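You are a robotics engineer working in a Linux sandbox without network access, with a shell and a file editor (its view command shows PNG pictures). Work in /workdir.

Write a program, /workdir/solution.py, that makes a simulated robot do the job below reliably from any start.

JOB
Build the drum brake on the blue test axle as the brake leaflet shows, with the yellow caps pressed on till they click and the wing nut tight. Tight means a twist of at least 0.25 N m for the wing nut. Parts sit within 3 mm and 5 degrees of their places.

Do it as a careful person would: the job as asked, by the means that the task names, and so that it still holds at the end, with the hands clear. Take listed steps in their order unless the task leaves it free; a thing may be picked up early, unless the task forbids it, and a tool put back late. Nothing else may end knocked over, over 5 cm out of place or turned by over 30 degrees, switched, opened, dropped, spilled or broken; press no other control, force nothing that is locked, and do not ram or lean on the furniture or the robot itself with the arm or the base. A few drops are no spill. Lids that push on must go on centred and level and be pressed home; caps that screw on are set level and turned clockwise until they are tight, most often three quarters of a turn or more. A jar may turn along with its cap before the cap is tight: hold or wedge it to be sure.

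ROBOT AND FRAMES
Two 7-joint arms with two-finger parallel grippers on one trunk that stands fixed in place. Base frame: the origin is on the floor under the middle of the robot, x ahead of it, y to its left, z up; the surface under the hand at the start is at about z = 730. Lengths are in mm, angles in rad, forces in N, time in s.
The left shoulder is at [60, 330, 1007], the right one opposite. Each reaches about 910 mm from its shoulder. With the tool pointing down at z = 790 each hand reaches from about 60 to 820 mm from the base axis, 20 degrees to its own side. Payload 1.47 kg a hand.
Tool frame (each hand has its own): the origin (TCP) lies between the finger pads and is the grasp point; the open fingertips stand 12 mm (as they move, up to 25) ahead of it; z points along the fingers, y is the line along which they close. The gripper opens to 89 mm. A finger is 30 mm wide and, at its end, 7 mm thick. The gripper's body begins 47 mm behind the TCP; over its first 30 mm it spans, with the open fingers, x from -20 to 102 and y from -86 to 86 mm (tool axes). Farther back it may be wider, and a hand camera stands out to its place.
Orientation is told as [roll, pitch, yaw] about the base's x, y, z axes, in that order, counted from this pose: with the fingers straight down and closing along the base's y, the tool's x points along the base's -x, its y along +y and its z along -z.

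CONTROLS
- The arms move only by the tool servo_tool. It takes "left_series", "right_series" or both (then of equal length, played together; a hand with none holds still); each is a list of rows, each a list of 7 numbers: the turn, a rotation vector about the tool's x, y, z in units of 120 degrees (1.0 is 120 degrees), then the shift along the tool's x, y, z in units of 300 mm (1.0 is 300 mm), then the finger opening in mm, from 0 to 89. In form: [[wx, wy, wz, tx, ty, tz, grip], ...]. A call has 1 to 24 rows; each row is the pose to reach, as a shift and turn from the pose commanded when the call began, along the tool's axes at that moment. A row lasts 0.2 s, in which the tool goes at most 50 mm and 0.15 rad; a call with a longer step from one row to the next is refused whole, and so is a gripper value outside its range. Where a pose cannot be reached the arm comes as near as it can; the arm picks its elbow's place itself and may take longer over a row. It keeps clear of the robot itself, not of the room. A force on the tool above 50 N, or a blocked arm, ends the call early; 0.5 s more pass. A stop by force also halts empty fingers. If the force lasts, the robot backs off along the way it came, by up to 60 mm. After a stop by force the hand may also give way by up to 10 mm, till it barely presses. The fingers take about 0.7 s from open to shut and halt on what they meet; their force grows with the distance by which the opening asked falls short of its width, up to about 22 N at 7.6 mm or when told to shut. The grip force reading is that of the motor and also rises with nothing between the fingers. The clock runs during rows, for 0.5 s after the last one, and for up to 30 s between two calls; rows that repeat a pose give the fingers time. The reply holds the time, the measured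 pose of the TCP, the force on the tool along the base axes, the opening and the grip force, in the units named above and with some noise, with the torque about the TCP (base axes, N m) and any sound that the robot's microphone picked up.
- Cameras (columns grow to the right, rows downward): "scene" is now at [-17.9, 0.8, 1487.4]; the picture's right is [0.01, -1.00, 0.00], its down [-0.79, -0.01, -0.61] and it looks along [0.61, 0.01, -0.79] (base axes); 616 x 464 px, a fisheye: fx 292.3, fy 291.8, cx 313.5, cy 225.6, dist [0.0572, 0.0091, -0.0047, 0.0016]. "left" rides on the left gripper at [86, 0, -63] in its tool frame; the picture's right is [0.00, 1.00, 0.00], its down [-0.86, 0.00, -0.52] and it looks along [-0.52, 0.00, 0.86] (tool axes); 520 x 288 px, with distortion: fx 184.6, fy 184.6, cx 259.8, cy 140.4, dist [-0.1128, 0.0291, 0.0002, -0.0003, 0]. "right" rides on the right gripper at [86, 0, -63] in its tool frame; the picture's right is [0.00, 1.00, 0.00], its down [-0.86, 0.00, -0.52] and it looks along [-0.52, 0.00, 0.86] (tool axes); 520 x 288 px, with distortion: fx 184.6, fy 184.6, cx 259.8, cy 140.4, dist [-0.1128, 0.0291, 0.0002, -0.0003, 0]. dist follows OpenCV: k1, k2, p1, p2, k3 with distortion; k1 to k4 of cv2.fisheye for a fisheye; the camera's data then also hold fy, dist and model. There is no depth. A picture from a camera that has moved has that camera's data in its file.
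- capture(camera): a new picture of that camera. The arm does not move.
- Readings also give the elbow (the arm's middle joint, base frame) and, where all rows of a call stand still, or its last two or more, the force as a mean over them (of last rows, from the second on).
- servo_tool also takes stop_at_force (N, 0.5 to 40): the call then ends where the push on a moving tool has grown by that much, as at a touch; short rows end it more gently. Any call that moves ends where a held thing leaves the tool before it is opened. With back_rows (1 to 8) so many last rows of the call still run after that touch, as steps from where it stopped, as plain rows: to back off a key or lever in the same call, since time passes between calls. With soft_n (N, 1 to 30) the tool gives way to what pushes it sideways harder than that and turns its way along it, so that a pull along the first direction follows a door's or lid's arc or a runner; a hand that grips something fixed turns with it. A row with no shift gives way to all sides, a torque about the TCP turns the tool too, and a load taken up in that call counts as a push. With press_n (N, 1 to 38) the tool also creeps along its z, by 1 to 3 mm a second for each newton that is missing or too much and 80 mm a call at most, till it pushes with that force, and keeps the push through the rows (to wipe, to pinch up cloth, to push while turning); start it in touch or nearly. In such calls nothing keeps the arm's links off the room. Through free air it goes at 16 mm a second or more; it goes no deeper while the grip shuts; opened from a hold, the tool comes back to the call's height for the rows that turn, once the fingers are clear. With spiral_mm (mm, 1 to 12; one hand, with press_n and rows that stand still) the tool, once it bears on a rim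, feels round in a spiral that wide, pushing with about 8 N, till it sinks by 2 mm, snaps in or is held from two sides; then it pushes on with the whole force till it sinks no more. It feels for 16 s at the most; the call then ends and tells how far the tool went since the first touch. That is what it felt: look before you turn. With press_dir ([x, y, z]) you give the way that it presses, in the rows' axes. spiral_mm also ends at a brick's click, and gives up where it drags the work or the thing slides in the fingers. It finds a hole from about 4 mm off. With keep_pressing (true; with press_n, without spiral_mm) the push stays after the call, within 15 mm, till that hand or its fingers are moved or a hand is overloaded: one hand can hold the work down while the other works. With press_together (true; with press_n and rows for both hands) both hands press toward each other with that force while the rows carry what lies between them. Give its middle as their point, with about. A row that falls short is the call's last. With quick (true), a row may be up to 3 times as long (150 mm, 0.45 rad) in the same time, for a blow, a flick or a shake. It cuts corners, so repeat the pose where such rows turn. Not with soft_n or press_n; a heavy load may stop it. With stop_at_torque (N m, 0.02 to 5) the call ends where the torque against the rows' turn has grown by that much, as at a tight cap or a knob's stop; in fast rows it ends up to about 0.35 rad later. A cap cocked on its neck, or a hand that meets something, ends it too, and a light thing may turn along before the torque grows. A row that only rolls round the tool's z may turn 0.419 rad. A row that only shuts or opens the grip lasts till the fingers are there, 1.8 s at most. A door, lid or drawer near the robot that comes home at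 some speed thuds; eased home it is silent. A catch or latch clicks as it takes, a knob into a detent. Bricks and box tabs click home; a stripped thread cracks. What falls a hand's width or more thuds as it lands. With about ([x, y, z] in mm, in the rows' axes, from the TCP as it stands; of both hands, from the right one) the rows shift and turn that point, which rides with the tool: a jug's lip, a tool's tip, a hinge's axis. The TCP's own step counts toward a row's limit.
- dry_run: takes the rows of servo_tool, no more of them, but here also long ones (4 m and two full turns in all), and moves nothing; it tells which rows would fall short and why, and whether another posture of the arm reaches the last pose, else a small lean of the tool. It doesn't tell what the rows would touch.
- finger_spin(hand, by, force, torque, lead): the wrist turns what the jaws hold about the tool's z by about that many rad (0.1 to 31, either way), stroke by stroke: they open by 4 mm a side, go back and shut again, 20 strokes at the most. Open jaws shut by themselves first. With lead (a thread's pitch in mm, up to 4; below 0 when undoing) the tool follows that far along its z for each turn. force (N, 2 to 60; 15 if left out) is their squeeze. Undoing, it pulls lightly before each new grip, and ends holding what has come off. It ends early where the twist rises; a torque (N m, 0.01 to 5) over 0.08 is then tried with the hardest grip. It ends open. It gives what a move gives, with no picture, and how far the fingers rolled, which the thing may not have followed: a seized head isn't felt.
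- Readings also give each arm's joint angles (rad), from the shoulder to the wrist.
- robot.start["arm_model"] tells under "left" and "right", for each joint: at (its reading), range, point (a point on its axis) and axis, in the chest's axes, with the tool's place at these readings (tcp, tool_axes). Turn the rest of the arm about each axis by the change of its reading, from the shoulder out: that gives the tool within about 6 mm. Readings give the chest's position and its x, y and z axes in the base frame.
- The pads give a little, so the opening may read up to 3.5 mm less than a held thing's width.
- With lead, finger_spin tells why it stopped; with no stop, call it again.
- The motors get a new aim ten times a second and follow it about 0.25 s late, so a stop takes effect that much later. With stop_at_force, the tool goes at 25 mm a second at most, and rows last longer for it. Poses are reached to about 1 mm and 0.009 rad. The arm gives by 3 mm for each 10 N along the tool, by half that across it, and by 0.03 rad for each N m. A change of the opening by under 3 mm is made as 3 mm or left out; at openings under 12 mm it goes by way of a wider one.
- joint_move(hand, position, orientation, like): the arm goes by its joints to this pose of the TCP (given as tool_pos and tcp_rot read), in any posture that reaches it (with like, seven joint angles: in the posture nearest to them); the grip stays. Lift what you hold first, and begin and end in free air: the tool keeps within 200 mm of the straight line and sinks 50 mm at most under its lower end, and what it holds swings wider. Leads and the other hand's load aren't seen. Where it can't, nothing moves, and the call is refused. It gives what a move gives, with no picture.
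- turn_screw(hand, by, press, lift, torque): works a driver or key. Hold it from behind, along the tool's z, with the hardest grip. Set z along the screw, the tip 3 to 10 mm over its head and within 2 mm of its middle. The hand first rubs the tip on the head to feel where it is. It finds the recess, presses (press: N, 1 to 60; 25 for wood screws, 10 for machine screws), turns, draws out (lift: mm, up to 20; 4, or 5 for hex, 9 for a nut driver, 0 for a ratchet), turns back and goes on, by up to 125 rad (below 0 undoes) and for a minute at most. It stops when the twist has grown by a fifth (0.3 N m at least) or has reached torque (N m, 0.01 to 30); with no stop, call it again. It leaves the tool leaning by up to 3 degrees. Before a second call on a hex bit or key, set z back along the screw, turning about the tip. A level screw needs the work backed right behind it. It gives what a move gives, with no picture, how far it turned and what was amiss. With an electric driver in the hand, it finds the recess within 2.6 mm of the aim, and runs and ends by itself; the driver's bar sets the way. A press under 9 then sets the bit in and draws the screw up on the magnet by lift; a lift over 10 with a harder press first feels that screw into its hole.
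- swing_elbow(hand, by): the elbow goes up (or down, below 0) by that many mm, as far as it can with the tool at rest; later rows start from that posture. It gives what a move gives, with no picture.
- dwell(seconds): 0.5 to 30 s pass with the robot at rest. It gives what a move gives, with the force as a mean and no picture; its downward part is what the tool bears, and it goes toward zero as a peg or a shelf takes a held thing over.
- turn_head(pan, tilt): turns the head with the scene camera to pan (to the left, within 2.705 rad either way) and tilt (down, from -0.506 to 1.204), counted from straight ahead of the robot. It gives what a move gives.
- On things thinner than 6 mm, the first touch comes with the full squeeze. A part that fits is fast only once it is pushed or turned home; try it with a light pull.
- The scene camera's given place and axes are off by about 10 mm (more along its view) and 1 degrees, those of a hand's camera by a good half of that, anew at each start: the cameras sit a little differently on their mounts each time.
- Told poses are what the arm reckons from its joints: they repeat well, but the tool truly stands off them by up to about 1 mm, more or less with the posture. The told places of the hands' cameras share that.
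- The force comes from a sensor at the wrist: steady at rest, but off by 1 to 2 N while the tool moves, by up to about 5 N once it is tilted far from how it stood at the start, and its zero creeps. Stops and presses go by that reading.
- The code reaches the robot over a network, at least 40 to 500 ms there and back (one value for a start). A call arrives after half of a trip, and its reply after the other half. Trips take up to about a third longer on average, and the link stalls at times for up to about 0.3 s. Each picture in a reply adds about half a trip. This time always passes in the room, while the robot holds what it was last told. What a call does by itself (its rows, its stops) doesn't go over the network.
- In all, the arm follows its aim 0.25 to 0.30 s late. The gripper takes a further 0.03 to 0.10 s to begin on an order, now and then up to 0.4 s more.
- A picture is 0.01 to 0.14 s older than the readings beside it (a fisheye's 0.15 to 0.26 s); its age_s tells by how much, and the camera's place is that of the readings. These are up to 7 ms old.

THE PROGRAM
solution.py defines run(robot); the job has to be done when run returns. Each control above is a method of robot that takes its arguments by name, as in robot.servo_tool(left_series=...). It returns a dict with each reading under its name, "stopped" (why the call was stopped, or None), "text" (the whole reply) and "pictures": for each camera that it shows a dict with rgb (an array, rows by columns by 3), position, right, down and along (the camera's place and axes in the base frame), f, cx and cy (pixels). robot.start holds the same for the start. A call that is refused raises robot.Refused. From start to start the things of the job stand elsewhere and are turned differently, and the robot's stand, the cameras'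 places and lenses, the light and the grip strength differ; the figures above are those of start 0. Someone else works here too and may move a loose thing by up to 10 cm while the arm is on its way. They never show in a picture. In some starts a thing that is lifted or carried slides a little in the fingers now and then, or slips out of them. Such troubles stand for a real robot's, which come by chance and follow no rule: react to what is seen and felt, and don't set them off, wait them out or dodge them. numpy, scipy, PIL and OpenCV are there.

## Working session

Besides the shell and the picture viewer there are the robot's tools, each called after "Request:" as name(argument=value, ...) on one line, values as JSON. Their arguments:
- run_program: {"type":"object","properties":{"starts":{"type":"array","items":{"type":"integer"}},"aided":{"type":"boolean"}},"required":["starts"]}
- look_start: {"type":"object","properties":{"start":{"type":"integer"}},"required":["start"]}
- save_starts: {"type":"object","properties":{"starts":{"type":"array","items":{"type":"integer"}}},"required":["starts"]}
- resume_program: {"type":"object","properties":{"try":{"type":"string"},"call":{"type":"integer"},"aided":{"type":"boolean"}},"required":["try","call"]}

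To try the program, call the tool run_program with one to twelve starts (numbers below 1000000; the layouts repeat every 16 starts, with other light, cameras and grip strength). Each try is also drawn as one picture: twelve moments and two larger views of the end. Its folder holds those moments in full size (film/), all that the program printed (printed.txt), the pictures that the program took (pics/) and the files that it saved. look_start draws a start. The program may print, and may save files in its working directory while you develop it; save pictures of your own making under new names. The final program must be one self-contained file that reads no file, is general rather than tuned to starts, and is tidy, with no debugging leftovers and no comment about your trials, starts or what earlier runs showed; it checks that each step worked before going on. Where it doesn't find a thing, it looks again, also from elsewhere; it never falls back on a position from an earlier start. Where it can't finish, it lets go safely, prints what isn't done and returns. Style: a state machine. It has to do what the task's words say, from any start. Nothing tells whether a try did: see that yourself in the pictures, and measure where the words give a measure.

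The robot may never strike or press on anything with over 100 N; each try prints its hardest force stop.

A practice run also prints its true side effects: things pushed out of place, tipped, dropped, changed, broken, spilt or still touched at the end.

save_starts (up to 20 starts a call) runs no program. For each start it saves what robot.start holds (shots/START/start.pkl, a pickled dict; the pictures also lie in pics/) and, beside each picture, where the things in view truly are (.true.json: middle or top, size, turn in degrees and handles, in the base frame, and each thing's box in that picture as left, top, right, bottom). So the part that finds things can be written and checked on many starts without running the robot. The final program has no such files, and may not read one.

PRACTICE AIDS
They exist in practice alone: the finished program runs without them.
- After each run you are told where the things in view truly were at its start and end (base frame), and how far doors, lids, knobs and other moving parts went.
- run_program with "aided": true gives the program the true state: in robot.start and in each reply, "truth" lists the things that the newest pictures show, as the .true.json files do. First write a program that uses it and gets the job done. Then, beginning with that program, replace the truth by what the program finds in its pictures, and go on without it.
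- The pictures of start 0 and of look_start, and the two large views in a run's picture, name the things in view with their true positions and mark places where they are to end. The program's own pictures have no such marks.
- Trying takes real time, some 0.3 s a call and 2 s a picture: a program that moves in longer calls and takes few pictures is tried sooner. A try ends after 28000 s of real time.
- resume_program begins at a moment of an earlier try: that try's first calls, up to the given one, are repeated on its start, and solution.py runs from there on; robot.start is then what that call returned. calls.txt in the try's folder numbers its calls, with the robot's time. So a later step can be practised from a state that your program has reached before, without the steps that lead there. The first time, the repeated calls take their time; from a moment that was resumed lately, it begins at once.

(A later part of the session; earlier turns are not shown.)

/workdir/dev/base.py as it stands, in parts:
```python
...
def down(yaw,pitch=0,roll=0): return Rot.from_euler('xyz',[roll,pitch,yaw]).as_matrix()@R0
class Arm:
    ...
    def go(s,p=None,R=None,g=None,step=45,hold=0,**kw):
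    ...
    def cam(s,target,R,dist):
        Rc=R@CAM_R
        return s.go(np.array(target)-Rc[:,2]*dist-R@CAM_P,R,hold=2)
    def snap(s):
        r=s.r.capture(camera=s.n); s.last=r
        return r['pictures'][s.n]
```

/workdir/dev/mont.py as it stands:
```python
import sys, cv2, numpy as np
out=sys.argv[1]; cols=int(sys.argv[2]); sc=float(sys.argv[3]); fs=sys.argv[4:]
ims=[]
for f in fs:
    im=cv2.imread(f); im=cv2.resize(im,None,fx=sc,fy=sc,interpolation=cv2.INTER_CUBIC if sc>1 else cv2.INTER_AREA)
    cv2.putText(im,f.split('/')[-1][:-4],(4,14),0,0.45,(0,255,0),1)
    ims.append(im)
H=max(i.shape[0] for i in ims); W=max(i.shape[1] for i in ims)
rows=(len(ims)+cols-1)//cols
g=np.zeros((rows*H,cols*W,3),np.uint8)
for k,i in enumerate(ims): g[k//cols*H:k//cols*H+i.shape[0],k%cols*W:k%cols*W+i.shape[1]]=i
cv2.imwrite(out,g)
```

View /workdir/pics/m.png

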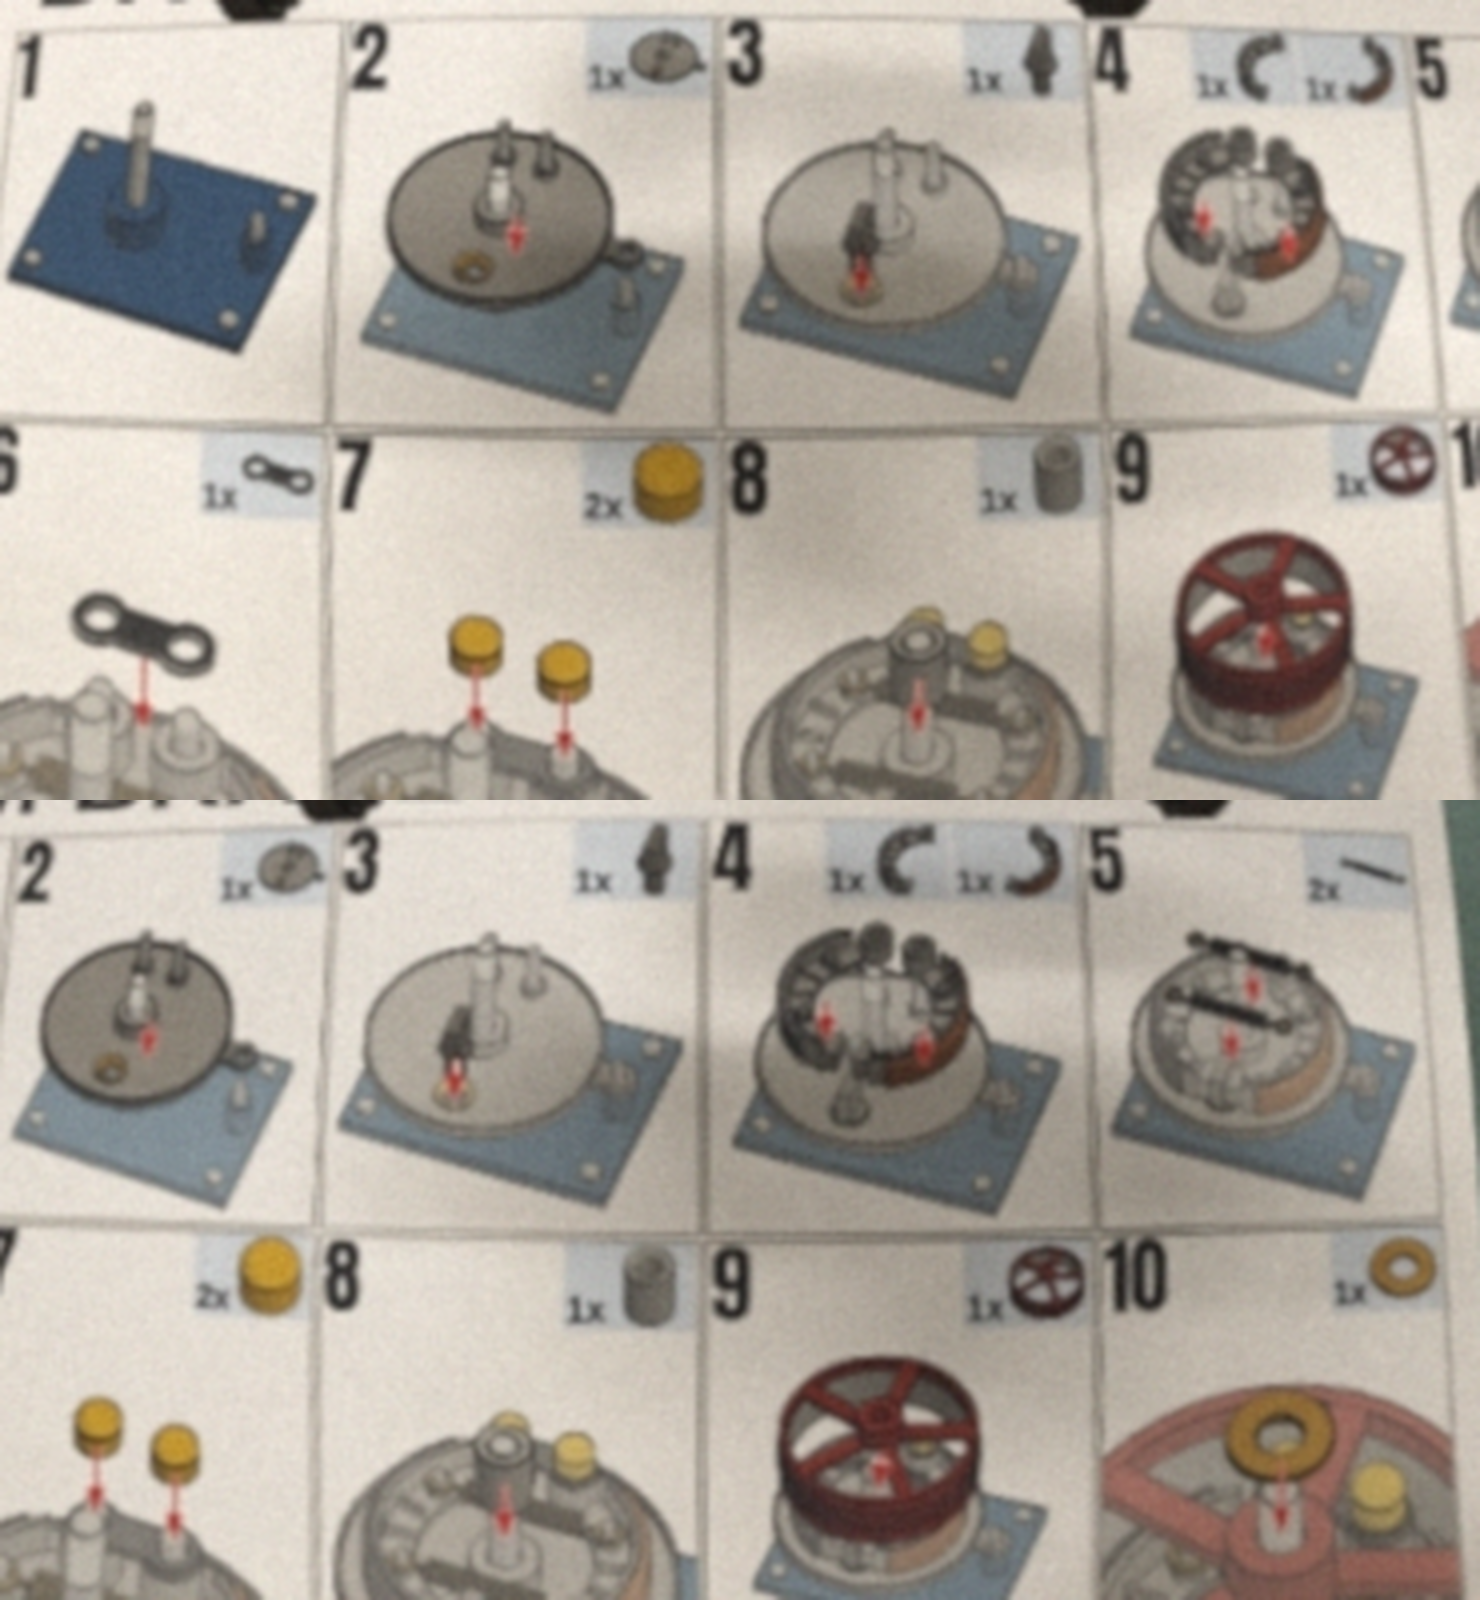

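```bash
cd /workdir; cat > dev/cam.py <<'E'
import numpy as np, cv2, json
class Cam:
    def __init__(s,d):
        s.p=np.array(d['position'],float); s.R=np.stack([d['right'],d['down'],d['along']],1).astype(float)
        s.K=np.array([[d['f'],0,d['cx']],[0,d.get('fy',d['f']),d['cy']],[0,0,1.]]); s.D=np.array(d['dist'],float); s.fish=d.get('model')=='fisheye'
    def proj(s,P):
        Q=(np.asarray(P,float).reshape(-1,3)-s.p)@s.R
        if s.fish: return cv2.fisheye.projectPoints(Q[None],np.zeros(3),np.zeros(3),s.K,s.D)[0][0]
        return cv2.projectPoints(Q,np.zeros(3),np.zeros(3),s.K,s.D)[0][:,0]
    def ray(s,uv):
        uv=np.asarray(uv,float).reshape(-1,1,2)
        n=cv2.fisheye.undistortPoints(uv,s.K,s.D) if s.fish else cv2.undistortPointsIter(uv,s.K,s.D,None,None,(3,50,1e-9))
        d=np.c_[n[:,0],np.ones(len(n))]@s.R.T
        return d/np.linalg.norm(d,axis=1)[:,None]
def load(f): return Cam(json.load(open(f+'.json')))
def tri(obs):
    A=np.zeros((3,3)); b=np.zeros(3)
    for c,uv in obs:
        d=c.ray(uv)[0]; M=np.eye(3)-np.outer(d,d); A+=M; b+=M@c.p
    return np.linalg.solve(A,b)
E
cd dev; python3 - <<'E'
from cam import *
L=lambda k: load(f'../runs/003_start2/pics/{k}_right')
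print(tri([(L('005'),(128,45)),(L('026'),(173,48)),(L('028'),(72,55))]))
print(tri([(L('005'),(394,45)),(L('030'),(451,56)),(L('033'),(350,51))]))
print(tri([(L('007'),(183,227)),(L('009'),(93,222))]))
print(tri([(L('012'),(430,222)),(L('014'),(340,227))]))
E
```

```text
[ 619.69607485 -288.92894521  744.28916874]
[597.5439782  131.90191918 745.41691545]
[ 767.623288   -280.46533816 1007.22607852]
[ 745.70114864  140.18744548 1006.28564355]
```

```bash
cd /workdir/dev && cat > ex2.py <<'E'
def run(robot):
    L=Arm(robot,'left'); R=Arm(robot,'right')
    r=L.go([300,350,1100])
    yaw=np.radians(3); t=np.radians(30)
    u=np.array([-np.sin(yaw),np.cos(yaw),0]); f=np.array([np.cos(yaw),np.sin(yaw),0])
    up=f*np.sin(t)+np.array([0,0,np.cos(t)]); n=-f*np.cos(t)+np.array([0,0,np.sin(t)])
    foot=np.array([612,-78,740.])
    Rr=down(yaw,np.radians(-60))
    R.go([500,-150,1050],Rr)
    for h in [228,150]:
        for y in [-160,-80,0,80,160]:
            R.go(foot+up*(h+65)+u*y+n*22,Rr,hold=2); R.snap()
        R.go(R.p+n*20)
    Rr=down(yaw,np.radians(-35))
    R.go(R.p+n*30,Rr)
    for y in [160,30,-130]:
        R.go(foot+up*(125)+u*y+n*28,Rr,hold=2); R.snap()
E
cat base.py ex2.py > ../solution.py
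```

```text
(no output)
```

Request:
run_program(starts=[2], aided=true)

```text
start 2: the program ran to its end; ended at 36 s after 31 calls; force stops 0; side effects: none; picture: runs/004_start2/film.png
truly, at the start (base frame, mm): backing plate middle [279.0, 188.0, 749.0], turned 80.0 degrees; brake cam middle [192.0, -69.0, 752.0], turned -92.0 degrees; leading shoe middle [271.0, -321.0, 741.0], turned 145.0 degrees; trailing shoe middle [266.0, 9.0, 741.0], turned -169.0 degrees; return spring middle [260.0, -167.0, 735.0], turned 159.0 degrees; return spring middle [274.0, -89.0, 735.0], turned -156.0 degrees; link plate middle [478.0, -214.0, 749.0], turned -88.0 degrees; axle sleeve middle [406.0, -234.0, 754.0], turned 132.0 degrees; brake drum middle [495.0, 194.0, 756.0], turned -23.0 degrees; axle washer middle [476.0, -151.0, 749.0], turned -88.0 degrees; pin cap middle [416.0, -380.0, 736.0], turned -132.0 degrees; pin cap middle [434.0, -29.0, 744.0], turned -93.0 degrees; wing nut middle [360.0, -320.0, 742.0], turned -123.0 degrees; brake parts board middle [478.0, -239.0, 747.0], turned -88.0 degrees; brake leaflet middle [719.0, -73.0, 863.0], turned -87.0 degrees
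truly, at the end (base frame, mm): backing plate middle [279.0, 188.0, 749.0], turned 80.0 degrees; brake cam middle [192.0, -69.0, 752.0], turned -92.0 degrees; leading shoe middle [271.0, -321.0, 741.0], turned 145.0 degrees; trailing shoe middle [266.0, 9.0, 741.0], turned -169.0 degrees; return spring middle [260.0, -167.0, 735.0], turned 159.0 degrees; return spring middle [274.0, -89.0, 735.0], turned -156.0 degrees; link plate middle [478.0, -214.0, 749.0], turned -88.0 degrees; axle sleeve middle [406.0, -234.0, 754.0], turned 132.0 degrees; brake drum middle [495.0, 194.0, 756.0], turned -23.0 degrees; axle washer middle [476.0, -151.0, 749.0], turned -88.0 degrees; pin cap middle [416.0, -380.0, 736.0], turned -132.0 degrees; pin cap middle [434.0, -29.0, 744.0], turned -93.0 degrees; wing nut middle [360.0, -320.0, 742.0], turned -123.0 degrees; brake leaflet middle [719.0, -73.0, 863.0], turned -87.0 degrees; brake parts board middle [478.0, -239.0, 747.0], turned -88.0 degrees; red tape gun middle [393.0, 442.0, 759.0], turned 5.0 degrees
truly, parts that move: light switch rocker turns from -7 (shut) to 7 (open) degrees: 7 at the start, 7 to 7 on the way, 7 at the end
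!! right None [ 733.5   28.2 1004.6] [ 730.89902583   88.45080926 1004.74544331]
```

```bash
cd /workdir; python3 - <<'E'
import cv2, numpy as np, glob
fs=sorted(glob.glob('runs/004_start2/pics/*right.png'))[1:]
ims=[cv2.resize(cv2.imread(f)[0:200,110:410][::-1,::-1],None,fx=2.5,fy=2.5,interpolation=cv2.INTER_LANCZOS4) for f in fs]
print(len(ims))
cv2.imwrite('pics/m.png',np.vstack([np.hstack([ims[1],ims[0]]),np.hstack([ims[3],ims[2]]),np.hstack([ims[4],ims[5]])]))
cv2.imwrite('pics/m2.png',np.vstack([np.hstack([ims[7],ims[9]]),np.hstack([ims[10],ims[11]]),np.hstack([ims[12],ims[8]])]))
E
```

```text
13
```

View /workdir/pics/m.png

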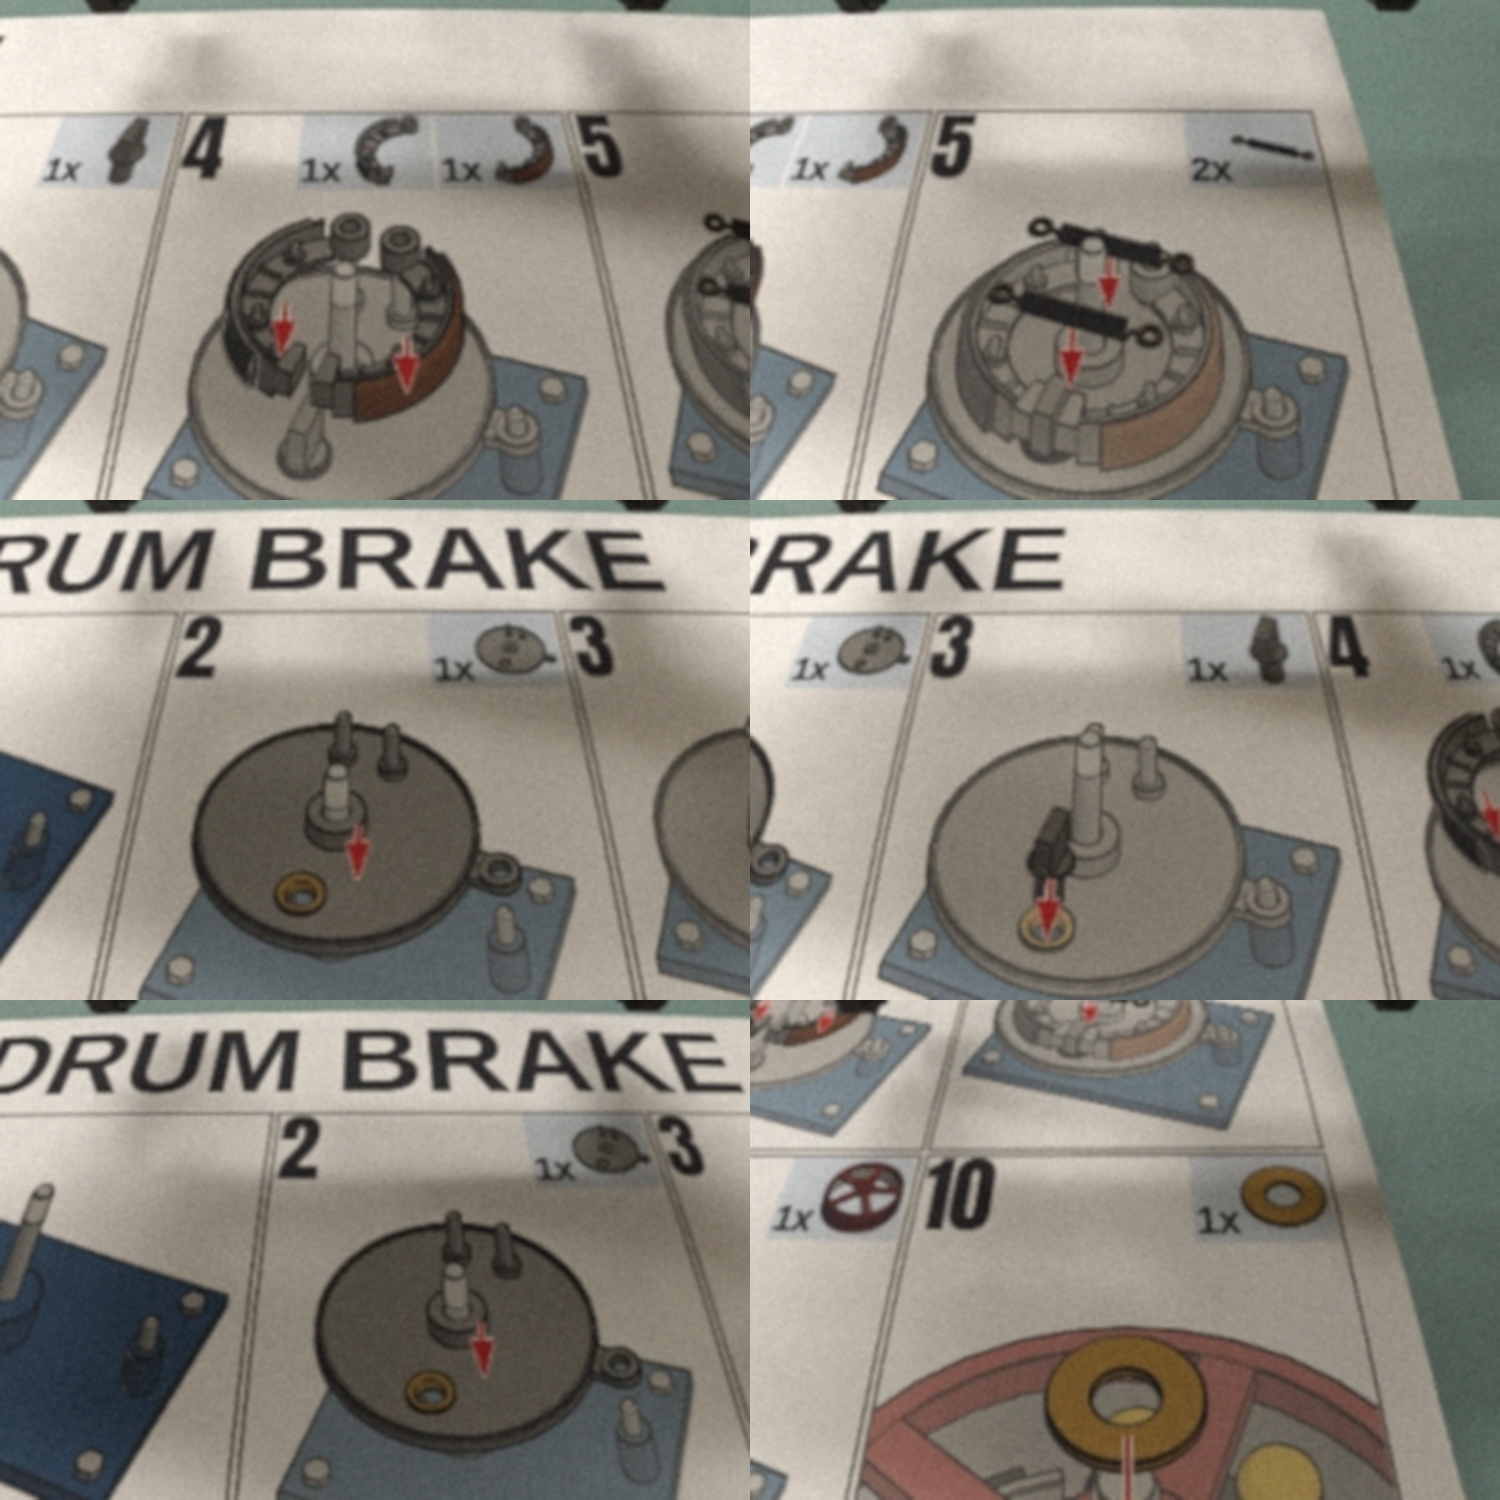

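View /workdir/pics/m2.png

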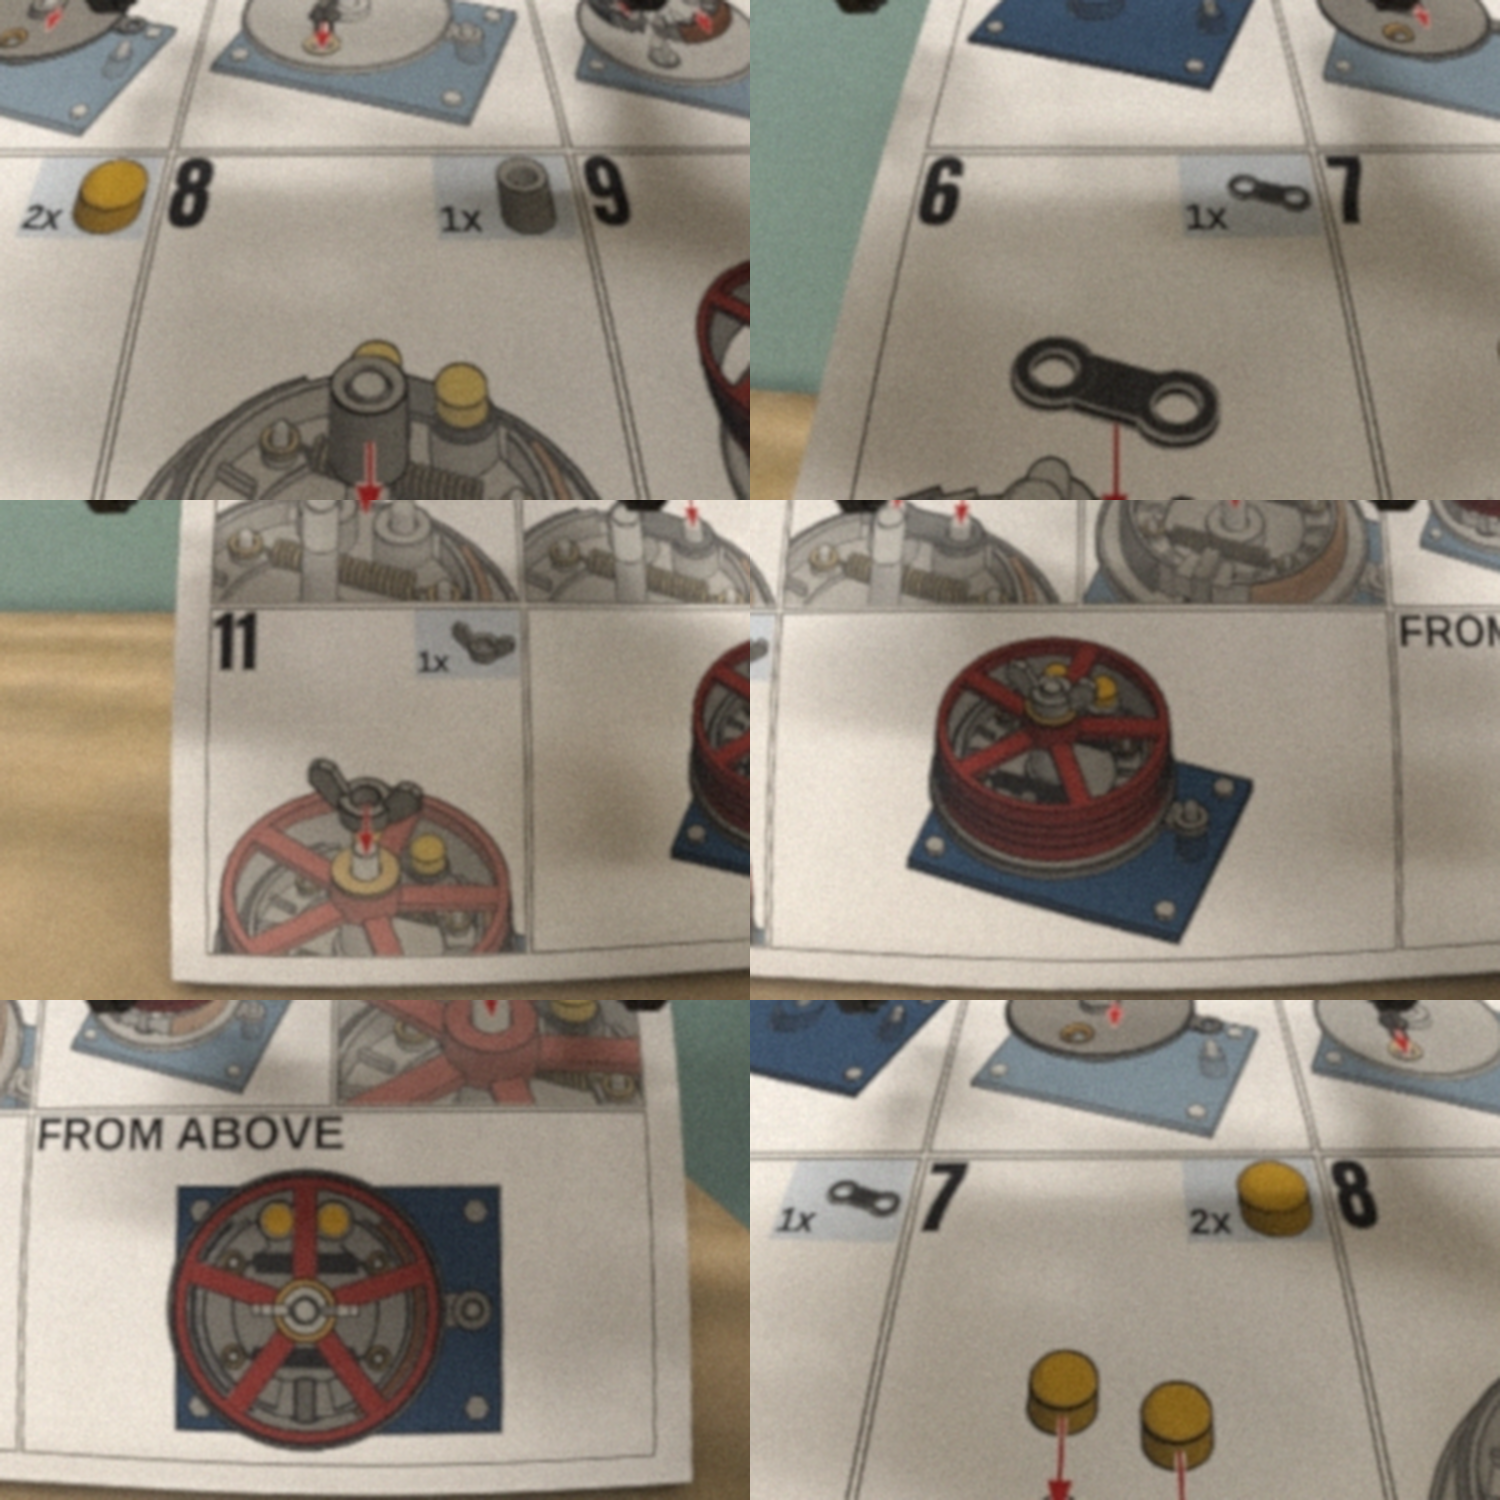

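```bash
cd /workdir/dev && cat > ex3.py <<'E'
def orbit(A,c,top,sgn,dist=135,yaws=(0,90,180,270),xoff=45):
    c=np.array(c,float)
    A.go([A.p[0],A.p[1],max(A.p[2],860)])
    R=down(0,np.radians(31))
    A.go([c[0],c[1],860],R)
    A.cam([c[0],c[1],top],R,dist); A.snap()
    A.go([A.p[0],A.p[1],max(A.p[2],top+50)],down(0))
    prev=0
    for y in yaws:
        R=down(np.radians(sgn*y))
        p=np.array([c[0],c[1],top+22])-R[:,0]*xoff
        A.go([p[0],p[1],max(830,top+30)],R); A.go(p,hold=1); A.snap(); A.go([p[0],p[1],max(830,top+30)])
    A.go(R=down(np.radians(sgn*yaws[-1]/2))); A.go(R=down(0))
def run(robot):
    L=Arm(robot,'left'); R=Arm(robot,'right')
    L.go([300,400,1050])
    orbit(R,[462,25],825,-1,xoff=60)
    orbit(R,[314,-53],752,-1)
    orbit(R,[334,-175],752,-1)
    orbit(R,[452,-276],750,-1)
    orbit(R,[523,-154],764,-1)
    orbit(R,[524,-91],764,-1,yaws=(0,90,180))
    orbit(R,[596,-311],759,-1,yaws=(0,45,90))
    orbit(R,[376,-319],742,-1,yaws=(0,90))
    orbit(R,[590,21],758,-1,yaws=(0,90))
    R.go([350,-350,1000])
    orbit(L,[354,282],768,1,xoff=60)
    orbit(L,[564,301],782,1,xoff=60)
    orbit(L,[375,116],774,1,yaws=(0,75,165))
    orbit(L,[528,171],740,1,yaws=(0,45))
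E
cat base.py ex3.py > ../solution.py
python3 - <<'E'
from cam import *
L=lambda k: load(f'../shots/0/pics/000_{k}')
for uv in [(280,237),(329,237),(328,269),(277,269)]:
    c=L('scene'); d=c.ray(uv)[0]; print(c.p+d*(738-c.p[2])/d[2])
E
```

```text
[517.10173671 111.99382042 738.        ]
[518.74573982 -42.83752805 738.        ]
[403.15501009 -37.53045483 738.        ]
[401.15954674 112.12193611 738.        ]
```

Request:
run_program(starts=[0], aided=true)

```text
start 0: the program ran to its end; ended at 381 s after 265 calls; force stops 1, the hardest at 50 N; side effects: none; picture: runs/005_start0/film.png
truly, at the start (base frame, mm): backing plate middle [354.0, 282.0, 749.0], turned 97.0 degrees; brake cam middle [375.0, 116.0, 752.0], turned 75.0 degrees; leading shoe middle [314.0, -53.0, 741.0], turned -180.0 degrees; trailing shoe middle [334.0, -175.0, 741.0], turned -5.0 degrees; return spring middle [528.0, 171.0, 735.0], turned 45.0 degrees; return spring middle [452.0, -276.0, 745.0], turned -153.0 degrees; link plate middle [523.0, -154.0, 749.0], turned -91.0 degrees; axle sleeve middle [590.0, 21.0, 744.0], turned 95.0 degrees; brake drum middle [564.0, 301.0, 756.0], turned -96.0 degrees; axle washer middle [524.0, -91.0, 749.0], turned -91.0 degrees; pin cap middle [674.0, -294.0, 736.0], turned -129.0 degrees; pin cap middle [376.0, -319.0, 736.0], turned 67.0 degrees; wing nut middle [596.0, -311.0, 744.0], turned 92.0 degrees; brake parts board middle [523.0, -179.0, 747.0], turned -91.0 degrees
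truly, at the end (base frame, mm): backing plate middle [354.0, 282.0, 749.0], turned 97.0 degrees; brake cam middle [375.0, 116.0, 752.0], turned 75.0 degrees; leading shoe middle [314.0, -53.0, 741.0], turned -180.0 degrees; trailing shoe middle [334.0, -175.0, 741.0], turned -5.0 degrees; return spring middle [528.0, 171.0, 735.0], turned 45.0 degrees; return spring middle [452.0, -276.0, 745.0], turned -153.0 degrees; link plate middle [523.0, -154.0, 749.0], turned -91.0 degrees; axle sleeve middle [590.0, 21.0, 744.0], turned 95.0 degrees; brake drum middle [564.0, 301.0, 756.0], turned -96.0 degrees; axle washer middle [524.0, -91.0, 749.0], turned -91.0 degrees; pin cap middle [674.0, -294.0, 736.0], turned -129.0 degrees; pin cap middle [376.0, -319.0, 736.0], turned 67.0 degrees; wing nut middle [596.0, -311.0, 744.0], turned 92.0 degrees; brake leaflet middle [769.0, -9.0, 863.0], turned -86.0 degrees; red tape gun middle [443.0, 492.0, 759.0], turned 5.0 degrees; brake parts board middle [523.0, -179.0, 747.0], turned -91.0 degrees
truly, parts that move: brown carton right bottom flap turns from 90 (shut) to 0 (open) degrees: -0 at the start, -0 to -0 on the way, -0 at the end; brown carton right wall turns from 90 (shut) to 0 (open) degrees: 2 at the start, 2 to 2 on the way, 2 at the end; brown carton back wall turns from 90 (shut) to 0 (open) degrees: 178 at the start, 178 to 178 on the way, 178 at the end; brown carton back bottom flap turns from 90 (shut) to 0 (open) degrees: 0 at the start, 0 to 0 on the way, 0 at the end; brown carton back top flap turns from 90 (shut) to 0 (open) degrees: 0 at the start, 0 to 0 on the way, 0 at the end
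!! right None [573.5  -8.2 859.8] [590.  21. 860.]
!! right None [573.9  -8.4 859. ] [630.85198296  21.         794.70890538]
!! left stopped in row 3 (left hand): the force on the tool passed its limit at 50 N (the readings are from after the stop); the commanded pose is now the measured one [559.5 203.5 780. ] [559.81980515 202.81980515 762.        ]
```

```bash
cd /workdir; ls runs/005_start0/pics/*.png | wc -l; fs=($(ls runs/005_start0/pics/*.png | tail -n +4)); echo ${fs[@]##*/}; python3 dev/mont.py pics/m.png 3 1 ${fs[@]:0:15};  python3 dev/mont.py pics/m2.png 3 1 ${fs[@]:15:15}; python3 dev/mont.py pics/m3.png 3 1 ${fs[@]:30:15};python3 dev/mont.py pics/m4.png 3 1 ${fs[@]:45:15}
```

```text
59
006_right.png 011_right.png 016_right.png 021_right.png 026_right.png 035_right.png 040_right.png 045_right.png 050_right.png 055_right.png 064_right.png 069_right.png 074_right.png 079_right.png 084_right.png 093_right.png 097_right.png 102_right.png 107_right.png 112_right.png 120_right.png 125_right.png 129_right.png 134_right.png 138_right.png 146_right.png 151_right.png 155_right.png 160_right.png 168_right.png 172_right.png 176_right.png 181_right.png 189_right.png 193_right.png 197_right.png 205_right.png 209_right.png 214_right.png 223_left.png 227_left.png 231_left.png 235_left.png 240_left.png 248_left.png 252_left.png 256_left.png 261_left.png 265_left.png 273_left.png 277_left.png 281_left.png 285_left.png 293_left.png 297_left.png 301_left.png
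```

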